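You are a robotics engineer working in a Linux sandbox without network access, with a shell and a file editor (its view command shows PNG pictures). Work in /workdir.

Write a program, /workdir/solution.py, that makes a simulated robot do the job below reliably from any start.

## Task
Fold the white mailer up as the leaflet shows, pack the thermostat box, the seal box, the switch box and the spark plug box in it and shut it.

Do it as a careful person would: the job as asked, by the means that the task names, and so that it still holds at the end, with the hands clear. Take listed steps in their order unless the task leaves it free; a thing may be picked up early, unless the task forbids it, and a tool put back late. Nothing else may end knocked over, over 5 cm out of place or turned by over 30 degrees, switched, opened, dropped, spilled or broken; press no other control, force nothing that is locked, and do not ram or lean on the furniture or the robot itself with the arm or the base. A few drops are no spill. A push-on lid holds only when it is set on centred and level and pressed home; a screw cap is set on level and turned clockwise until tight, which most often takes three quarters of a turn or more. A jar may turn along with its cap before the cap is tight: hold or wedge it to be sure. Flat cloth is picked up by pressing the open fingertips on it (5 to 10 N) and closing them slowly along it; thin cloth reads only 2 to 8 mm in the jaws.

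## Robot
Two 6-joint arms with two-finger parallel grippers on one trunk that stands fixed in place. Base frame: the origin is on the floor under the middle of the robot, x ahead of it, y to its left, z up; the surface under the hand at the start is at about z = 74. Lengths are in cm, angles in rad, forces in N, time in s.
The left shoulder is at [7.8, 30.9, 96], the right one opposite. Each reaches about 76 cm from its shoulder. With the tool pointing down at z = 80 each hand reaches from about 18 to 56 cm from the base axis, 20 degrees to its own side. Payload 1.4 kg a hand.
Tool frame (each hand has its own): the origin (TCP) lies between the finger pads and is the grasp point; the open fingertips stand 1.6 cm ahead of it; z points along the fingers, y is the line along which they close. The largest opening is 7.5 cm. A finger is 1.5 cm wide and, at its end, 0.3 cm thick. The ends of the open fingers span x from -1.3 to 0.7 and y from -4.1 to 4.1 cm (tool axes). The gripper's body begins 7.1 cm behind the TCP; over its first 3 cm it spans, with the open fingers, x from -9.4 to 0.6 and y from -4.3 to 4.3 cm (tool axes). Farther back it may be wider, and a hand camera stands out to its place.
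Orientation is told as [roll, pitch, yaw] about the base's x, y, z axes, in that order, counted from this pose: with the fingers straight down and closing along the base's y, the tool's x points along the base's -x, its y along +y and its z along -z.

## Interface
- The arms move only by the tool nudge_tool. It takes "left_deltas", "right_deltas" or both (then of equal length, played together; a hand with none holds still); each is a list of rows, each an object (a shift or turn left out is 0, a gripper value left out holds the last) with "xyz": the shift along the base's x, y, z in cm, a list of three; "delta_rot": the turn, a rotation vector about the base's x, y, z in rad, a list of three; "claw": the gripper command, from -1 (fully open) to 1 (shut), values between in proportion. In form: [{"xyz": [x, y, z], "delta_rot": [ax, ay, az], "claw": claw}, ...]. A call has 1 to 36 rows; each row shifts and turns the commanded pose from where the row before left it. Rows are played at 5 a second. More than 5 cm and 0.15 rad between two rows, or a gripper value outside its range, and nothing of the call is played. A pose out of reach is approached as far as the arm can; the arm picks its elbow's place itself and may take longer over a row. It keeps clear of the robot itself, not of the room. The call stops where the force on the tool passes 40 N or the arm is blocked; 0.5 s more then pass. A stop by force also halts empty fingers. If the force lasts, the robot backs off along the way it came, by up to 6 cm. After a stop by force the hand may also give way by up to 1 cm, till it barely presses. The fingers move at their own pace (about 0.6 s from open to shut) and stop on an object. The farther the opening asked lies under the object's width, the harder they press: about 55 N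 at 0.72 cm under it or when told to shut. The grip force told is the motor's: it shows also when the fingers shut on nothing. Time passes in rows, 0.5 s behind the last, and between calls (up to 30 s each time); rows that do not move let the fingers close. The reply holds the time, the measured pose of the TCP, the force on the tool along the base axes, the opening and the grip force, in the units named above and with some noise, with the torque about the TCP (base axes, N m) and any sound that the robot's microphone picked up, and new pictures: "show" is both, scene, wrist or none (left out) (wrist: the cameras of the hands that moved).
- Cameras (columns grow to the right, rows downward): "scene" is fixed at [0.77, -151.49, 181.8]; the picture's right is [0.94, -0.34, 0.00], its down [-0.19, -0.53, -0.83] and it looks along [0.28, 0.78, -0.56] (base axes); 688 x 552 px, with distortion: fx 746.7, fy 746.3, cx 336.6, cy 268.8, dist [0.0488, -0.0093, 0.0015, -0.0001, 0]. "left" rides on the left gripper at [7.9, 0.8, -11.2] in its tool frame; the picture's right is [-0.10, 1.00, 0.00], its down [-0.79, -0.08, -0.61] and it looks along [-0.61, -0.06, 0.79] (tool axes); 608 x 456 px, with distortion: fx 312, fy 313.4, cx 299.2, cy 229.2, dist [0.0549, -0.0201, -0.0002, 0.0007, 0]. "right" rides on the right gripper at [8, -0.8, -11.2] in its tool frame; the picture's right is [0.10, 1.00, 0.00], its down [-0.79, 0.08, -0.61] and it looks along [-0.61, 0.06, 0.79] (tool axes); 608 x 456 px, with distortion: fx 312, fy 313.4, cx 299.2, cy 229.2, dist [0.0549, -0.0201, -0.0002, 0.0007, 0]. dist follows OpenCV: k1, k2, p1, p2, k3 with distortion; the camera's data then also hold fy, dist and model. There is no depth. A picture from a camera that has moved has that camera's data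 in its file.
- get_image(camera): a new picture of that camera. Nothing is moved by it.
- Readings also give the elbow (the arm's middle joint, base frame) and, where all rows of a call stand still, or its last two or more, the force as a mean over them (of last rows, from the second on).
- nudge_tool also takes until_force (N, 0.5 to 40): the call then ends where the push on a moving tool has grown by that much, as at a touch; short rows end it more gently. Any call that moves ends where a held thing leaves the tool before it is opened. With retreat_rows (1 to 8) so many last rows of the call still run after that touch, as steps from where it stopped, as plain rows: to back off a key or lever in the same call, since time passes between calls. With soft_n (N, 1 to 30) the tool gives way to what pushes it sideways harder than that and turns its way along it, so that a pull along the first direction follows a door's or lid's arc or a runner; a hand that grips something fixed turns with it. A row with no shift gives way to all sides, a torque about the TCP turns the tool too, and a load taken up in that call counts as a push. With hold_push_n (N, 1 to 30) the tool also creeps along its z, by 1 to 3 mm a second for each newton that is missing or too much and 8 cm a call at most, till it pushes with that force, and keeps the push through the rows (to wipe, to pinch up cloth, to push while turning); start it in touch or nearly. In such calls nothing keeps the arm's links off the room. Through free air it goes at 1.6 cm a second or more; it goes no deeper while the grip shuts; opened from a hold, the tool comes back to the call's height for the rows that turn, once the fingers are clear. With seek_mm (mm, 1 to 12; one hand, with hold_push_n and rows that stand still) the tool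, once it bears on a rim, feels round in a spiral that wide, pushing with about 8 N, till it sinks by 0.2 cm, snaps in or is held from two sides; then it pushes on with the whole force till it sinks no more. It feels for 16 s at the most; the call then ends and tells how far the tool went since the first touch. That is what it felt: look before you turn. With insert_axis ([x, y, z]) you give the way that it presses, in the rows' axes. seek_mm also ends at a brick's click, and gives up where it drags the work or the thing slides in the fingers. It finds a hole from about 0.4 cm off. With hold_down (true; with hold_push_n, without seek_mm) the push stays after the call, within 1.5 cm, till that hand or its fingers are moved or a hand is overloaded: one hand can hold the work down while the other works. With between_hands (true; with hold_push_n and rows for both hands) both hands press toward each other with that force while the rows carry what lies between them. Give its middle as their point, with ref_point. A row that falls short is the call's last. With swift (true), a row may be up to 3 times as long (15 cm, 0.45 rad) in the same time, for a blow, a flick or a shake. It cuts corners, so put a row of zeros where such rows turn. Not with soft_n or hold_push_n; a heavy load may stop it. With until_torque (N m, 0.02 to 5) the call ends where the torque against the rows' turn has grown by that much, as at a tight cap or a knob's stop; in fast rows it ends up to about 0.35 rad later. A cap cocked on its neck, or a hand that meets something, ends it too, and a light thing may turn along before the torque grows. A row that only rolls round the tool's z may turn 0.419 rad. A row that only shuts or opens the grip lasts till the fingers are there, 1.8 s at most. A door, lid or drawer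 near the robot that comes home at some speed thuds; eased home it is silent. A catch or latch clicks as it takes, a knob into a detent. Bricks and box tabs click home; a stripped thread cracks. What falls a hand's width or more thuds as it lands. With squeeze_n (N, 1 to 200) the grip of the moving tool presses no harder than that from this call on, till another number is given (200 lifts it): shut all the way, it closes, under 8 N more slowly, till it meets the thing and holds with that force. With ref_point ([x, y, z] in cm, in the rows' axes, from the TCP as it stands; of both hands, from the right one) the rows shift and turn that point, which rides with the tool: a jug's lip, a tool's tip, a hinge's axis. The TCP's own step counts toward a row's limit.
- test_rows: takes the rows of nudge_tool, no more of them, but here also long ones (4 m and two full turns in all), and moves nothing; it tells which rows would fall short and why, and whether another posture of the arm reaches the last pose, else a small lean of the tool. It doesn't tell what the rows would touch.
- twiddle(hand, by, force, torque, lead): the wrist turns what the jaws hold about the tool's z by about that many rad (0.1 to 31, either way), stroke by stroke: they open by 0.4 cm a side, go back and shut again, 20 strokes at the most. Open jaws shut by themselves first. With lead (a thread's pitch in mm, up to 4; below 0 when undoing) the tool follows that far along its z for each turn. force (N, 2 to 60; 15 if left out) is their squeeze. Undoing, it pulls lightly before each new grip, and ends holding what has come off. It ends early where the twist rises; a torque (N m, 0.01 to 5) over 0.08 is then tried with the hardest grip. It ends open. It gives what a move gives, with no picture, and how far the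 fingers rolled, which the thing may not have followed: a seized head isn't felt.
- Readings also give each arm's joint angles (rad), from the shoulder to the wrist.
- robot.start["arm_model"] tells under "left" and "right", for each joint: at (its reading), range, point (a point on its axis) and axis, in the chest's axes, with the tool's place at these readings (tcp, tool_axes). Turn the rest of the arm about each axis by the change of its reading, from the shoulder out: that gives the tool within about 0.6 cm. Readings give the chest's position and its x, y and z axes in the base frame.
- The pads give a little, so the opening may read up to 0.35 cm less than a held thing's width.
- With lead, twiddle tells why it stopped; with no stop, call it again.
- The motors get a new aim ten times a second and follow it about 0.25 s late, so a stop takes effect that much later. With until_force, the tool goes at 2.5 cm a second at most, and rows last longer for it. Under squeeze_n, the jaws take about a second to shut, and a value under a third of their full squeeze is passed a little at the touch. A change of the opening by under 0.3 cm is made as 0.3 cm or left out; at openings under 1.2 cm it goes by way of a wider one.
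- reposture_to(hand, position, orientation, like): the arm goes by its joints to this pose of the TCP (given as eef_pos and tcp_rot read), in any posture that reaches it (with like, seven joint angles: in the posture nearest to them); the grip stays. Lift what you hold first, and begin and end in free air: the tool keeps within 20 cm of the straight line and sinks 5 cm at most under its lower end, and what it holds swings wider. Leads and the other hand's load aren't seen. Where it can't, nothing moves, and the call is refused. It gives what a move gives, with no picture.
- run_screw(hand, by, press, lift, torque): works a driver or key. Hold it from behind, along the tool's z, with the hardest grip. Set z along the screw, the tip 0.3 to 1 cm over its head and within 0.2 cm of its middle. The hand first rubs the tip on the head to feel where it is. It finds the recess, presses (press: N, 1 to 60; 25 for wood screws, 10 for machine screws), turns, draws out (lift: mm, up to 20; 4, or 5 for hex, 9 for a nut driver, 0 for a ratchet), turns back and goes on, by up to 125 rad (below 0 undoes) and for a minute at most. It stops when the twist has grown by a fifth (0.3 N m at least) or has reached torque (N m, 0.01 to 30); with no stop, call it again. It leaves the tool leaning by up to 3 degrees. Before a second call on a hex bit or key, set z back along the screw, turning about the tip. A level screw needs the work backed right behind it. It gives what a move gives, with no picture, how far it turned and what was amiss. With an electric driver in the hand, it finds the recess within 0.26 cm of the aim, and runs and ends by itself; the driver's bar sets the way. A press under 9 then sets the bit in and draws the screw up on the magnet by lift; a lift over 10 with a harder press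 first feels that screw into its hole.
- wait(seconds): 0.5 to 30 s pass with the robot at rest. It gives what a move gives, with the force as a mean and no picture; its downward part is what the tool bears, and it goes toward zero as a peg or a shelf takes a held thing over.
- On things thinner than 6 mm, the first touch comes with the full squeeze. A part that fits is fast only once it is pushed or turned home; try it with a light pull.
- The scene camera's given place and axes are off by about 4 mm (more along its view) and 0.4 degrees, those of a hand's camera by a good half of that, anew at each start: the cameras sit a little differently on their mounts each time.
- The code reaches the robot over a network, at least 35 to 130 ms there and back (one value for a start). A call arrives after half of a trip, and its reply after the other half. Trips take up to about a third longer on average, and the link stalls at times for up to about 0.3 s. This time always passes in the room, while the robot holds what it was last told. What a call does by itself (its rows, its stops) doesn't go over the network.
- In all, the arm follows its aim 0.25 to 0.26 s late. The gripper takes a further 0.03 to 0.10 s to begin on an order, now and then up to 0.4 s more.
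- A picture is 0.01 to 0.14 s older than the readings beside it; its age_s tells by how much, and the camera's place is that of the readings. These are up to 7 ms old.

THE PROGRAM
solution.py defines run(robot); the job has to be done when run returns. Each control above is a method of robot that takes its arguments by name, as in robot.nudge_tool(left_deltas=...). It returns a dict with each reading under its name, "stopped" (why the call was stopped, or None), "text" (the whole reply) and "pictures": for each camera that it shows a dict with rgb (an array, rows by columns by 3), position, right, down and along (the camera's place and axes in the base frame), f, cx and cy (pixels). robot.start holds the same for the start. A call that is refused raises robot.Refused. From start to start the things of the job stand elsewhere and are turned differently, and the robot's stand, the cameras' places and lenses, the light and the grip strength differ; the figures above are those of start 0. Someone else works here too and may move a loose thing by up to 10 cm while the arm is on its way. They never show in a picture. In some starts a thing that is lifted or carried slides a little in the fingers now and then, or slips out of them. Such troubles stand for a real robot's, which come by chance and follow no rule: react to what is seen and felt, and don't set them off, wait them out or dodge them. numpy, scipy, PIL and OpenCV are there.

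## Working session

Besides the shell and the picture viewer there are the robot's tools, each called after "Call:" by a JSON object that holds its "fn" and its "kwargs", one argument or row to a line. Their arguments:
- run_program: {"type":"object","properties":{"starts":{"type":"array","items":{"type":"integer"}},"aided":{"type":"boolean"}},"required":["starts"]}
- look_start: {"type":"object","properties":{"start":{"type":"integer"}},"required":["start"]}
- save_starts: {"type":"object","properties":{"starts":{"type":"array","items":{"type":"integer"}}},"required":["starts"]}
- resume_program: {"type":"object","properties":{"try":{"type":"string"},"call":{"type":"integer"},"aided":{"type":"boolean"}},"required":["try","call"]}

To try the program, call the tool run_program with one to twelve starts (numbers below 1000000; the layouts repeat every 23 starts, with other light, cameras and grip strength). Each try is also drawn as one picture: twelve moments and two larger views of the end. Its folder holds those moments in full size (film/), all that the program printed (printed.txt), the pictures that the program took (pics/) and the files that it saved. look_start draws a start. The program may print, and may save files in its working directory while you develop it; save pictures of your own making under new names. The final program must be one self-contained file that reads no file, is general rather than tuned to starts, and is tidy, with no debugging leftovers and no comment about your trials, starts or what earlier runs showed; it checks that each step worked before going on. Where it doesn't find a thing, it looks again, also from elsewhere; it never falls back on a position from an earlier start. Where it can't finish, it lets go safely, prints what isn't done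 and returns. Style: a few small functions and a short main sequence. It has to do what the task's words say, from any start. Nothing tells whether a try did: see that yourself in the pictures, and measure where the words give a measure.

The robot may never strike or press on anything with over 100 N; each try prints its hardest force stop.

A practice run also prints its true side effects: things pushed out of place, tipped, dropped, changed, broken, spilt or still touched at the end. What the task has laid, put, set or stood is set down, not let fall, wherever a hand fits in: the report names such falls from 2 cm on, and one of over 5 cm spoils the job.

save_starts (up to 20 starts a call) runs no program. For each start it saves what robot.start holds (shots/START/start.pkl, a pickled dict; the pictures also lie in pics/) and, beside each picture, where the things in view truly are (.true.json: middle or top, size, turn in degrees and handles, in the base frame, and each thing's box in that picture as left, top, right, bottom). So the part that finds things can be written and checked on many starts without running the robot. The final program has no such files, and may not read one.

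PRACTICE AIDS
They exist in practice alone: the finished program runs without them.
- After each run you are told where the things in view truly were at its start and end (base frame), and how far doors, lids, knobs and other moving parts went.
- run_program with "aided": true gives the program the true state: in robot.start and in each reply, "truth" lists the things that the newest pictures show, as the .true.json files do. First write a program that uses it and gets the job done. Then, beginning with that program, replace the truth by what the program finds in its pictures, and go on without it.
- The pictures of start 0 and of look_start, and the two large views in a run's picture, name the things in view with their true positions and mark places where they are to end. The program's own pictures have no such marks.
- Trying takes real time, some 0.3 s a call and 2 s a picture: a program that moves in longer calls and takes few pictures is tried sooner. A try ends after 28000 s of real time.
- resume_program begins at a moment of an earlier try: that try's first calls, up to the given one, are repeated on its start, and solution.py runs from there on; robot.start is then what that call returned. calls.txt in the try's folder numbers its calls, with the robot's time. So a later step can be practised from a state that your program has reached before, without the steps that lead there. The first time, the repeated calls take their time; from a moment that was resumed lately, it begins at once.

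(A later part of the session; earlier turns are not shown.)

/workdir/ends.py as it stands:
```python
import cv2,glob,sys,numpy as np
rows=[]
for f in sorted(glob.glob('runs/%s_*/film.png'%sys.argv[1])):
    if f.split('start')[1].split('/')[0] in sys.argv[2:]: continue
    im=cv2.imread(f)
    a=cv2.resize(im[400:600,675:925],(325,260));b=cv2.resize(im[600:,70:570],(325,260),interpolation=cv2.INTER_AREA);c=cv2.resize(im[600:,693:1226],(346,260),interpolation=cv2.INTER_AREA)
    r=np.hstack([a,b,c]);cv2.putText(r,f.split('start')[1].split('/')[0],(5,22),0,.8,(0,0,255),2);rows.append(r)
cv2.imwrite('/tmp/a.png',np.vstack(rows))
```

Call:
{"fn": "run_program", "kwargs": {
  "starts": [1110,1111,1112,1113,1114,1115]
}}

```text
start 1110: the program ran to its end; ended at 990 s after 639 calls; force stops 0; side effects: none; picture: runs/082_start1110/film.png
truly, at the start (base frame, cm): white mailer middle [44.2, 12.3, 74.1], turned 103.0 degrees; thermostat box middle [52.3, 45.9, 75.3], turned -41.0 degrees; white mailer inside top [43.8, 12.2, 74.3], turned 103.0 degrees; seal box middle [30.9, 45.4, 74.9], turned -75.0 degrees; switch box middle [42.6, -14.4, 75.3], turned -168.0 degrees; spark plug box middle [44.7, -37.8, 75.1], turned 114.0 degrees; white mailer right lid wing middle [26.4, 18.2, 74.1], turned to 0.0 degrees (shut 90.0, open 0.0); white mailer right back ear middle [34.0, 21.0, 74.1], turned to 0.0 degrees (shut 90.0, open 0.0); white mailer lid middle [28.7, 8.7, 74.1], turned to -0.0 degrees (shut 90.0, open 0.0); white mailer back wall middle [36.3, 10.5, 74.1], turned to -0.0 degrees (shut 90.0, open 0.0); white mailer tuck flap middle [21.4, 6.9, 74.1], turned to -0.0 degrees (shut 90.0, open 0.0); white mailer right outer wall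 middle [41.5, 23.8, 74.1], turned to -0.0 degrees (shut 90.0, open 0.0); white mailer right wall top middle [40.7, 26.9, 74.1], turned to -0.0 degrees (shut 90.0, open 0.0); white mailer right inner wall middle [40.0, 30.0, 74.1], turned to -0.0 degrees (shut 90.0, open 0.0); white mailer left lid wing middle [30.9, -0.9, 74.1], turned to 0.0 degrees (shut 90.0, open 0.0); nail brush middle [55.9, -30.0, 75.7], turned -85.0 degrees
truly, at the end (base frame, cm): white mailer left wall top middle [38.7, 9.4, 80.0], turned to 81.3 degrees (shut 90.0, open 0.0); white mailer right wall top middle [37.9, -7.6, 80.0], turned to 80.9 degrees (shut 90.0, open 0.0); white mailer left outer wall middle [38.7, 9.7, 77.1], turned to 89.6 degrees (shut 90.0, open 0.0); white mailer left lid wing middle [38.7, 8.4, 77.7], turned to 94.6 degrees (shut 90.0, open 0.0); white mailer left inner wall middle [38.7, 9.0, 77.2], turned to 97.9 degrees (shut 90.0, open 0.0); white mailer right outer wall middle [37.9, -8.0, 77.1], turned to 89.6 degrees (shut 90.0, open 0.0); white mailer right inner wall middle [38.0, -7.3, 77.2], turned to 98.3 degrees (shut 90.0, open 0.0); white mailer right lid wing middle [38.1, -6.6, 77.7], turned to 96.9 degrees (shut 90.0, open 0.0); white mailer lid middle [38.4, 0.9, 79.8], turned to 91.0 degrees (shut 90.0, open 0.0); white mailer front wall middle [33.1, 1.1, 77.0], turned to 89.3 degrees (shut 90.0, open 0.0); white mailer tuck flap middle [33.4, 1.1, 77.0], turned to 88.5 degrees (shut 90.0, open 0.0); white mailer back wall middle [43.4, 0.7, 77.1], turned to 91.2 degrees (shut 90.0, open 0.0); nail brush middle [55.9, -30.0, 75.7], turned -85.0 degrees
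truly, parts that move: white mailer right lid wing turns from 90 (shut) to 0 (open) degrees: 0 at the start, 0 to 169.1 on the way, 96.9 at the end; white mailer right back ear turns from 90 (shut) to 0 (open) degrees: 0 at the start, -60.2 to 149.6 on the way, 89.5 at the end; white mailer lid turns from 90 (shut) to 0 (open) degrees: -0 at the start, -15.3 to 91.4 on the way, 91 at the end; white mailer back wall turns from 90 (shut) to 0 (open) degrees: -0 at the start, -0 to 155.5 on the way, 91.2 at the end; white mailer tuck flap turns from 90 (shut) to 0 (open) degrees: -0 at the start, -0 to 139.3 on the way, 88.5 at the end; white mailer right outer wall turns from 90 (shut) to 0 (open) degrees: -0 at the start, -0 to 89.9 on the way, 89.6 at the end; white mailer right wall top turns from 90 (shut) to 0 (open) degrees: -0 at the start, -0 to 98.2 on the way, 80.9 at the end; white mailer right inner wall turns from 90 (shut) to 0 (open) degrees: -0 at the start, -0 to 108.3 on the way, 98.3 at the end

start 1111: the program ran to its end; ended at 1067 s after 645 calls; force stops 0; side effects: none; picture: runs/082_start1111/film.png
truly, at the start (base frame, cm): white mailer middle [53.6, -4.1, 74.1], turned 101.0 degrees; thermostat box middle [38.4, 23.9, 75.3], turned -26.0 degrees; white mailer inside top [53.2, -4.2, 74.3], turned 101.0 degrees; seal box middle [51.5, 30.3, 74.9], turned -41.0 degrees; switch box middle [40.5, -25.5, 75.3], turned 124.0 degrees; spark plug box middle [50.6, -50.1, 75.1], turned 117.0 degrees; white mailer left lid wing middle [39.9, -16.8, 74.1], turned to 0.0 degrees (shut 90.0, open 0.0); white mailer tuck flap middle [30.6, -8.7, 74.1], turned to -0.0 degrees (shut 90.0, open 0.0); white mailer lid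 middle [38.0, -7.2, 74.1], turned to -0.0 degrees (shut 90.0, open 0.0); white mailer left back ear middle [48.0, -16.2, 74.1], turned to 0.0 degrees (shut 90.0, open 0.0); white mailer back wall middle [45.7, -5.7, 74.1], turned to -0.0 degrees (shut 90.0, open 0.0); white mailer right lid wing middle [36.0, 2.4, 74.1], turned to 0.0 degrees (shut 90.0, open 0.0); white mailer right back ear middle [43.8, 4.9, 74.1], turned to 0.0 degrees (shut 90.0, open 0.0); white mailer left outer wall middle [55.9, -15.6, 74.1], turned to -0.0 degrees (shut 90.0, open 0.0); white mailer left wall top middle [56.5, -18.8, 74.1], turned to -0.0 degrees (shut 90.0, open 0.0); white mailer left inner wall middle [57.2, -21.9, 74.1], turned to -0.0 degrees (shut 90.0, open 0.0)
truly, at the end (base frame, cm): white mailer left wall top middle [38.8, 9.3, 80.0], turned to 83.9 degrees (shut 90.0, open 0.0); white mailer right wall top middle [38.4, -7.7, 80.0], turned to 81.1 degrees (shut 90.0, open 0.0); white mailer left outer wall middle [38.8, 9.7, 77.1], turned to 89.5 degrees (shut 90.0, open 0.0); white mailer right outer wall middle [38.4, -8.0, 77.1], turned to 89.6 degrees (shut 90.0, open 0.0); white mailer left lid wing middle [38.9, 8.3, 77.7], turned to 95.3 degrees (shut 90.0, open 0.0); white mailer left inner wall middle [38.8, 8.9, 77.2], turned to 95.4 degrees (shut 90.0, open 0.0); white mailer right inner wall middle [38.4, -7.3, 77.2], turned to 98.1 degrees (shut 90.0, open 0.0); white mailer right lid wing middle [38.5, -6.7, 77.7], turned to 96.6 degrees (shut 90.0, open 0.0); white mailer lid middle [38.6, 0.8, 79.8], turned to 91.1 degrees (shut 90.0, open 0.0); white mailer front wall middle [33.4, 0.9, 77.0], turned to 89.3 degrees (shut 90.0, open 0.0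); white mailer tuck flap middle [33.7, 0.9, 77.0], turned to 88.5 degrees (shut 90.0, open 0.0); white mailer back wall middle [43.7, 0.7, 77.1], turned to 91.2 degrees (shut 90.0, open 0.0); nail brush middle [55.9, -35.0, 75.7], turned -85.0 degrees
truly, parts that move: white mailer left lid wing turns from 90 (shut) to 0 (open) degrees: 0 at the start, 0 to 168.3 on the way, 95.3 at the end; white mailer tuck flap turns from 90 (shut) to 0 (open) degrees: -0 at the start, -0 to 138.3 on the way, 88.5 at the end; white mailer lid turns from 90 (shut) to 0 (open) degrees: -0 at the start, -14.6 to 91.3 on the way, 91.1 at the end; white mailer left back ear turns from 90 (shut) to 0 (open) degrees: 0 at the start, -58.7 to 139.9 on the way, 89.5 at the end; white mailer back wall turns from 90 (shut) to 0 (open) degrees: -0 at the start, -0 to 155 on the way, 91.2 at the end; white mailer right lid wing turns from 90 (shut) to 0 (open) degrees: 0 at the start, 0 to 168.9 on the way, 96.6 at the end; white mailer right back ear turns from 90 (shut) to 0 (open) degrees: 0 at the start, -58.7 to 149.3 on the way, 89.5 at the end; white mailer left outer wall turns from 90 (shut) to 0 (open) degrees: -0 at the start, -0 to 90.4 on the way, 89.5 at the end

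start 1112: the program ran to its end; ended at 1003 s after 606 calls; force stops 0; side effects: none; picture: runs/082_start1112/film.png
truly, at the start (base frame, cm): white mailer middle [46.6, 3.6, 74.1], turned -61.0 degrees; thermostat box middle [49.7, 43.4, 75.3], turned 147.0 degrees; white mailer inside top [46.9, 3.8, 74.3], turned -61.0 degrees; seal box middle [47.3, 24.9, 74.9], turned -7.0 degrees; switch box middle [41.9, -16.4, 75.3], turned 167.0 degrees; spark plug box middle [41.0, -27.4, 75.1], turned 172.0 degrees; white mailer left inner wall middle [37.8, 19.4, 74.1], turned to -0.0 degrees (shut 90.0, open 0.0); white mailer left wall top middle [39.3, 16.7, 74.1], turned to -0.0 degrees (shut 90.0, open 0.0); white mailer left outer wall middle [40.9, 13.8, 74.1], turned to -0.0 degrees (shut 90.0, open 0.0); white mailer front wall middle [39.6, -0.3, 74.1], turned to 0.0 degrees (shut 90.0, open 0.0); white mailer left back ear middle [48.3, 16.8, 74.1], turned to 0.0 degrees (shut 90.0, open 0.0); white mailer left front ear middle [34.4, 9.1, 74.1], turned to -0.0 degrees (shut 90.0, open 0.0); white mailer right front ear middle [44.9, -9.7, 74.1], turned to -0.0 degrees (shut 90.0, open 0.0); white mailer left lid wing middle [55.8, 19.9, 74.1], turned to 0.0 degrees (shut 90.0, open 0.0); white mailer back wall middle [53.6, 7.5, 74.1], turned to -0.0 degrees (shut 90.0, open 0.0); white mailer right outer wall middle [52.3, -6.7, 74.1], turned to -0.0 degrees (shut 90.0, open 0.0)
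truly, at the end (base frame, cm): white mailer left wall top middle [41.6, 9.7, 80.0], turned to 80.2 degrees (shut 90.0, open 0.0); white mailer right wall top middle [41.1, -7.3, 80.0], turned to 82.1 degrees (shut 90.0, open 0.0); white mailer left outer wall middle [41.6, 10.1, 77.1], turned to 89.6 degrees (shut 90.0, open 0.0); white mailer left inner wall middle [41.6, 9.3, 77.2], turned to 99.0 degrees (shut 90.0, open 0.0); white mailer left lid wing middle [41.7, 8.6, 77.6], turned to 99.0 degrees (shut 90.0, open 0.0); white mailer right outer wall middle [41.1, -7.6, 77.1], turned to 89.6 degrees (shut 90.0, open 0.0); white mailer right inner wall middle [41.1, -6.9, 77.2], turned to 97.1 degrees (shut 90.0, open 0.0); white mailer right lid wing middle [41.2, -6.3, 77.6], turned to 95.1 degrees (shut 90.0, open 0.0); white mailer lid middle [41.4, 1.2, 79.7], turned to 91.5 degrees (shut 90.0, open 0.0); white mailer front wall middle [36.2, 1.4, 77.0], turned to 89.2 degrees (shut 90.0, open 0.0); white mailer tuck flap middle [36.5, 1.4, 76.9], turned to 88.0 degrees (shut 90.0, open 0.0); white mailer back wall middle [46.4, 1.0, 77.1], turned to 91.2 degrees (shut 90.0, open 0.0); nail brush middle [60.9, -35.0, 75.7], turned -85.0 degrees
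truly, parts that move: white mailer left inner wall turns from 90 (shut) to 0 (open) degrees: -0 at the start, -0 to 106.6 on the way, 99 at the end; white mailer left wall top turns from 90 (shut) to 0 (open) degrees: -0 at the start, -0 to 98.6 on the way, 80.2 at the end; white mailer left outer wall turns from 90 (shut) to 0 (open) degrees: -0 at the start, -0 to 90.4 on the way, 89.6 at the end; white mailer front wall turns from 90 (shut) to 0 (open) degrees: 0 at the start, 0 to 142 on the way, 89.2 at the end; white mailer left back ear turns from 90 (shut) to 0 (open) degrees: 0 at the start, -64.8 to 153.5 on the way, 89.5 at the end; white mailer left front ear turns from 90 (shut) to 0 (open) degrees: -0 at the start, -15 to 160.1 on the way, 89.5 at the end; white mailer right front ear turns from 90 (shut) to 0 (open) degrees: -0 at the start, -15 to 158 on the way, 89.4 at the end; white mailer left lid wing turns from 90 (shut) to 0 (open) degrees: 0 at the start, -0.7 to 172 on the way, 99 at the end

start 1113: the program ran to its end; ended at 949 s after 608 calls; force stops 0; side effects: none; picture: runs/082_start1113/film.png
truly, at the start (base frame, cm): white mailer middle [39.4, -4.5, 74.1], turned -91.0 degrees; thermostat box middle [35.1, 28.5, 75.3], turned 165.0 degrees; white mailer inside top [39.8, -4.5, 74.3], turned -91.0 degrees; seal box middle [52.8, 32.2, 74.9], turned -61.0 degrees; switch box middle [40.7, -30.8, 75.3], turned 60.0 degrees; spark plug box middle [45.7, -41.7, 75.1], turned 151.0 degrees; white mailer left front ear middle [31.8, 6.5, 74.1], turned to -0.0 degrees (shut 90.0, open 0.0); white mailer right wall top middle [39.1, -19.4, 74.1], turned to -0.0 degrees (shut 90.0, open 0.0); white mailer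 right inner wall middle [39.0, -22.6, 74.1], turned to -0.0 degrees (shut 90.0, open 0.0); white mailer right front ear middle [31.3, -15.0, 74.1], turned to -0.0 degrees (shut 90.0, open 0.0); white mailer right outer wall middle [39.2, -16.2, 74.1], turned to -0.0 degrees (shut 90.0, open 0.0); white mailer left wall top middle [39.8, 10.5, 74.1], turned to -0.0 degrees (shut 90.0, open 0.0); white mailer left inner wall middle [39.9, 13.7, 74.1], turned to -0.0 degrees (shut 90.0, open 0.0); white mailer left outer wall middle [39.7, 7.3, 74.1], turned to -0.0 degrees (shut 90.0, open 0.0); white mailer right back ear middle [47.1, -15.4, 74.1], turned to 0.0 degrees (shut 90.0, open 0.0); white mailer front wall middle [31.4, -4.3, 74.1], turned to 0.0 degrees (shut 90.0, open 0.0)
truly, at the end (base frame, cm): white mailer left wall top middle [41.6, 8.7, 80.0], turned to 82.4 degrees (shut 90.0, open 0.0); white mailer right wall top middle [40.5, -8.4, 80.0], turned to 79.8 degrees (shut 90.0, open 0.0); white mailer left outer wall middle [41.6, 9.0, 77.1], turned to 89.6 degrees (shut 90.0, open 0.0); white mailer left inner wall middle [41.6, 8.3, 77.2], turned to 96.8 degrees (shut 90.0, open 0.0); white mailer left lid wing middle [41.7, 7.6, 77.6], turned to 95.5 degrees (shut 90.0, open 0.0); white mailer right outer wall middle [40.5, -8.7, 77.1], turned to 89.6 degrees (shut 90.0, open 0.0); white mailer right inner wall middle [40.5, -8.0, 77.3], turned to 99.4 degrees (shut 90.0, open 0.0); white mailer right lid wing middle [40.7, -7.3, 77.6], turned to 95.9 degrees (shut 90.0, open 0.0); white mailer lid middle [41.1, 0.1, 79.7], turned to 91.5 degrees (shut 90.0, open 0.0); white mailer front wall middle [35.9, 0.5, 77.0], turned to 89.2 degrees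 (shut 90.0, open 0.0); white mailer tuck flap middle [36.2, 0.5, 76.9], turned to 88.0 degrees (shut 90.0, open 0.0); white mailer back wall middle [46.1, -0.2, 77.1], turned to 91.2 degrees (shut 90.0, open 0.0); nail brush middle [55.9, -45.0, 75.7], turned -85.0 degrees; sponge middle [65.9, 31.0, 75.6]
truly, parts that move: white mailer left front ear turns from 90 (shut) to 0 (open) degrees: -0 at the start, -16.8 to 153.9 on the way, 89.4 at the end; white mailer right wall top turns from 90 (shut) to 0 (open) degrees: -0 at the start, -0 to 98.2 on the way, 79.8 at the end; white mailer right inner wall turns from 90 (shut) to 0 (open) degrees: -0 at the start, -0 to 110.8 on the way, 99.4 at the end; white mailer right front ear turns from 90 (shut) to 0 (open) degrees: -0 at the start, -16.8 to 158 on the way, 89.5 at the end; white mailer right outer wall turns from 90 (shut) to 0 (open) degrees: -0 at the start, -0 to 90.4 on the way, 89.6 at the end; white mailer left wall top turns from 90 (shut) to 0 (open) degrees: -0 at the start, -0 to 98 on the way, 82.4 at the end; white mailer left inner wall turns from 90 (shut) to 0 (open) degrees: -0 at the start, -0 to 110.2 on the way, 96.8 at the end; white mailer left outer wall turns from 90 (shut) to 0 (open) degrees: -0 at the start, -0 to 90.4 on the way, 89.6 at the end

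start 1114: the program ran to its end; ended at 1032 s after 650 calls; force stops 1, the hardest at 40 N; side effects: none; picture: runs/082_start1114/film.png
truly, at the start (base frame, cm): white mailer middle [42.2, -2.6, 74.1], turned -86.0 degrees; thermostat box middle [49.8, 17.7, 75.3], turned 45.0 degrees; white mailer inside top [42.6, -2.6, 74.3], turned -86.0 degrees; seal box middle [53.3, 30.8, 74.9], turned -37.0 degrees; switch box middle [35.6, -35.3, 75.3], turned 53.0 degrees; spark plug box middle [32.7, -54.9, 75.1], turned -136.0 degrees; white mailer right front ear middle [35.0, -13.8, 74.1], turned to -0.0 degrees (shut 90.0, open 0.0); white mailer right wall top middle [43.1, -17.5, 74.1], turned to -0.0 degrees (shut 90.0, open 0.0); white mailer right inner wall middle [43.3, -20.7, 74.1], turned to -0.0 degrees (shut 90.0, open 0.0); white mailer right outer wall middle [42.9, -14.3, 74.1], turned to -0.0 degrees (shut 90.0, open 0.0); white mailer front wall middle [34.2, -3.1, 74.1], turned to 0.0 degrees (shut 90.0, open 0.0); white mailer right back ear middle [50.8, -12.8, 74.1], turned to 0.0 degrees (shut 90.0, open 0.0); white mailer back wall middle [50.2, -2.1, 74.1], turned to -0.0 degrees (shut 90.0, open 0.0); white mailer right lid wing middle [58.7, -11.3, 74.1], turned to 0.0 degrees (shut 90.0, open 0.0); white mailer left front ear middle [33.6, 7.6, 74.1], turned to -0.0 degrees (shut 90.0, open 0.0); white mailer left outer wall middle [41.4, 9.1, 74.1], turned to -0.0 degrees (shut 90.0, open 0.0)
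truly, at the end (base frame, cm): white mailer left wall top middle [40.2, 9.6, 80.0], turned to 83.6 degrees (shut 90.0, open 0.0); white mailer right wall top middle [40.5, -7.5, 80.0], turned to 82.1 degrees (shut 90.0, open 0.0); white mailer left outer wall middle [40.2, 9.9, 77.1], turned to 89.6 degrees (shut 90.0, open 0.0); white mailer left lid wing middle [40.3, 8.6, 77.6], turned to 93.9 degrees (shut 90.0, open 0.0); white mailer left inner wall middle [40.2, 9.2, 77.2], turned to 95.7 degrees (shut 90.0, open 0.0); white mailer right outer wall middle [40.5, -7.8, 77.1], turned to 89.6 degrees (shut 90.0, open 0.0); white mailer right inner wall middle [40.5, -7.1, 77.2], turned to 97.1 degrees (shut 90.0, open 0.0); white mailer right lid wing middle [40.6, -6.4, 77.7], turned to 96.7 degrees (shut 90.0, open 0.0); white mailer lid middle [40.4, 1.1, 79.7], turned to 91.2 degrees (shut 90.0, open 0.0); white mailer front wall middle [35.2, 1.0, 77.0], turned to 89.3 degrees (shut 90.0, open 0.0); white mailer tuck flap middle [35.5, 1.0, 77.0], turned to 88.4 degrees (shut 90.0, open 0.0); white mailer back wall middle [45.4, 1.2, 77.1], turned to 91.2 degrees (shut 90.0, open 0.0); nail brush middle [55.9, -45.0, 75.7], turned -85.0 degrees; sponge middle [65.9, 31.0, 75.6]
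truly, parts that move: white mailer right front ear turns from 90 (shut) to 0 (open) degrees: -0 at the start, -27.8 to 156.2 on the way, 89.4 at the end; white mailer right wall top turns from 90 (shut) to 0 (open) degrees: -0 at the start, -0 to 98.1 on the way, 82.1 at the end; white mailer right inner wall turns from 90 (shut) to 0 (open) degrees: -0 at the start, -0 to 110.3 on the way, 97.1 at the end; white mailer right outer wall turns from 90 (shut) to 0 (open) degrees: -0 at the start, -0 to 90.4 on the way, 89.6 at the end; white mailer front wall turns from 90 (shut) to 0 (open) degrees: 0 at the start, 0 to 146.4 on the way, 89.3 at the end; white mailer right back ear turns from 90 (shut) to 0 (open) degrees: 0 at the start, -56 to 141 on the way, 89.5 at the end; white mailer back wall turns from 90 (shut) to 0 (open) degrees: -0 at the start, -0 to 154.2 on the way, 91.2 at the end; white mailer right lid wing turns from 90 (shut) to 0 (open) degrees: 0 at the start, -0.4 to 168.7 on the way, 96.7 at the end

start 1115: the program ran to its end; ended at 959 s after 600 calls; force stops 1, the hardest at 40 N; side effects: none; picture: runs/082_start1115/film.png
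truly, at the start (base frame, cm): white mailer middle [48.6, -0.5, 74.1], turned 107.0 degrees; thermostat box middle [29.9, 34.8, 75.3], turned 179.0 degrees; white mailer inside top [48.3, -0.6, 74.3], turned 107.0 degrees; seal box middle [44.3, 32.7, 74.9], turned -87.0 degrees; switch box middle [51.6, -46.1, 75.3], turned -164.0 degrees; spark plug box middle [32.8, -33.3, 75.1], turned -158.0 degrees; white mailer left lid wing middle [36.3, -14.6, 74.1], turned to 0.0 degrees (shut 90.0, open 0.0); white mailer right lid wing middle [30.5, 4.2, 74.1], turned to 0.0 degrees (shut 90.0, open 0.0); white mailer right back ear middle [37.9, 7.5, 74.1], turned to 0.0 degrees (shut 90.0, open 0.0); white mailer left back ear middle [44.3, -13.1, 74.1], turned to 0.0 degrees (shut 90.0, open 0.0); white mailer lid middle [33.4, -5.2, 74.1], turned to -0.0 degrees (shut 90.0, open 0.0); white mailer tuck flap middle [26.2, -7.4, 74.1], turned to -0.0 degrees (shut 90.0, open 0.0); white mailer right inner wall middle [43.3, 16.9, 74.1], turned to -0.0 degrees (shut 90.0, open 0.0); white mailer right wall top middle [44.2, 13.9, 74.1], turned to -0.0 degrees (shut 90.0, open 0.0); white mailer right outer wall middle [45.2, 10.8, 74.1], turned to -0.0 degrees (shut 90.0, open 0.0); white mailer back wall middle [40.9, -2.8, 74.1], turned to -0.0 degrees (shut 90.0, open 0.0)
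truly, at the end (base frame, cm): white mailer left wall top middle [40.2, 8.9, 80.0], turned to 82.2 degrees (shut 90.0, open 0.0); white mailer right wall top middle [39.7, -8.1, 80.0], turned to 80.6 degrees (shut 90.0, open 0.0); white mailer left outer wall middle [40.2, 9.2, 77.1], turned to 89.6 degrees (shut 90.0, open 0.0); white mailer left inner wall middle [40.2, 8.5, 77.2], turned to 97.0 degrees (shut 90.0, open 0.0); white mailer left lid wing middle [40.3, 7.8, 77.6], turned to 96.9 degrees (shut 90.0, open 0.0); white mailer right outer wall middle [39.7, -8.5, 77.1], turned to 89.6 degrees (shut 90.0, open 0.0); white mailer right inner wall middle [39.7, -7.8, 77.2], turned to 98.6 degrees (shut 90.0, open 0.0); white mailer right lid wing middle [39.8, -7.1, 77.6], turned to 95.0 degrees (shut 90.0, open 0.0); nail brush middle [48.3, -31.3, 75.7], turned -84.0 degrees; white mailer lid middle [40.0, 0.4, 79.7], turned to 91.4 degrees (shut 90.0, open 0.0); white mailer front wall middle [34.8, 0.6, 77.0], turned to 89.1 degrees (shut 90.0, open 0.0); white mailer tuck flap middle [35.1, 0.5, 76.9], turned to 88.2 degrees (shut 90.0, open 0.0); white mailer back wall middle [45.0, 0.2, 77.1], turned to 91.3 degrees (shut 90.0, open 0.0); sponge middle [60.9, 41.0, 75.6]
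truly, parts that move: white mailer left lid wing turns from 90 (shut) to 0 (open) degrees: 0 at the start, 0 to 167.5 on the way, 96.9 at the end; white mailer right lid wing turns from 90 (shut) to 0 (open) degrees: 0 at the start, 0 to 163.9 on the way, 95 at the end; white mailer right back ear turns from 90 (shut) to 0 (open) degrees: 0 at the start, -58.7 to 148.9 on the way, 89.5 at the end; white mailer left back ear turns from 90 (shut) to 0 (open) degrees: 0 at the start, -58.7 to 143.7 on the way, 89.5 at the end; white mailer lid turns from 90 (shut) to 0 (open) degrees: -0 at the start, -13.8 to 91.4 on the way, 91.4 at the end; white mailer tuck flap turns from 90 (shut) to 0 (open) degrees: -0 at the start, -0 to 124.2 on the way, 88.2 at the end; white mailer right inner wall turns from 90 (shut) to 0 (open) degrees: -0 at the start, -0 to 111 on the way, 98.6 at the end; white mailer right wall top turns from 90 (shut) to 0 (open) degrees: -0 at the start, -0 to 98.1 on the way, 80.6 at the end
```

```bash
cd /workdir && wc -c runs/082_start*/printed.txt; python3 ends.py 082; for s in 1114 1115; do grep -n -i -B2 -A2 "stop\|force" runs/082_start$s/calls.txt | cut -c1-200 | head -12; done; head -3 runs/082_start1114/calls.txt
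```

```text
0 runs/082_start1110/printed.txt
0 runs/082_start1111/printed.txt
0 runs/082_start1112/printed.txt
0 runs/082_start1113/printed.txt
0 runs/082_start1114/printed.txt
0 runs/082_start1115/printed.txt
0 total
1 2.4 s nudge_tool
2 2.5 s get_image
3 2.6 s get_image
```

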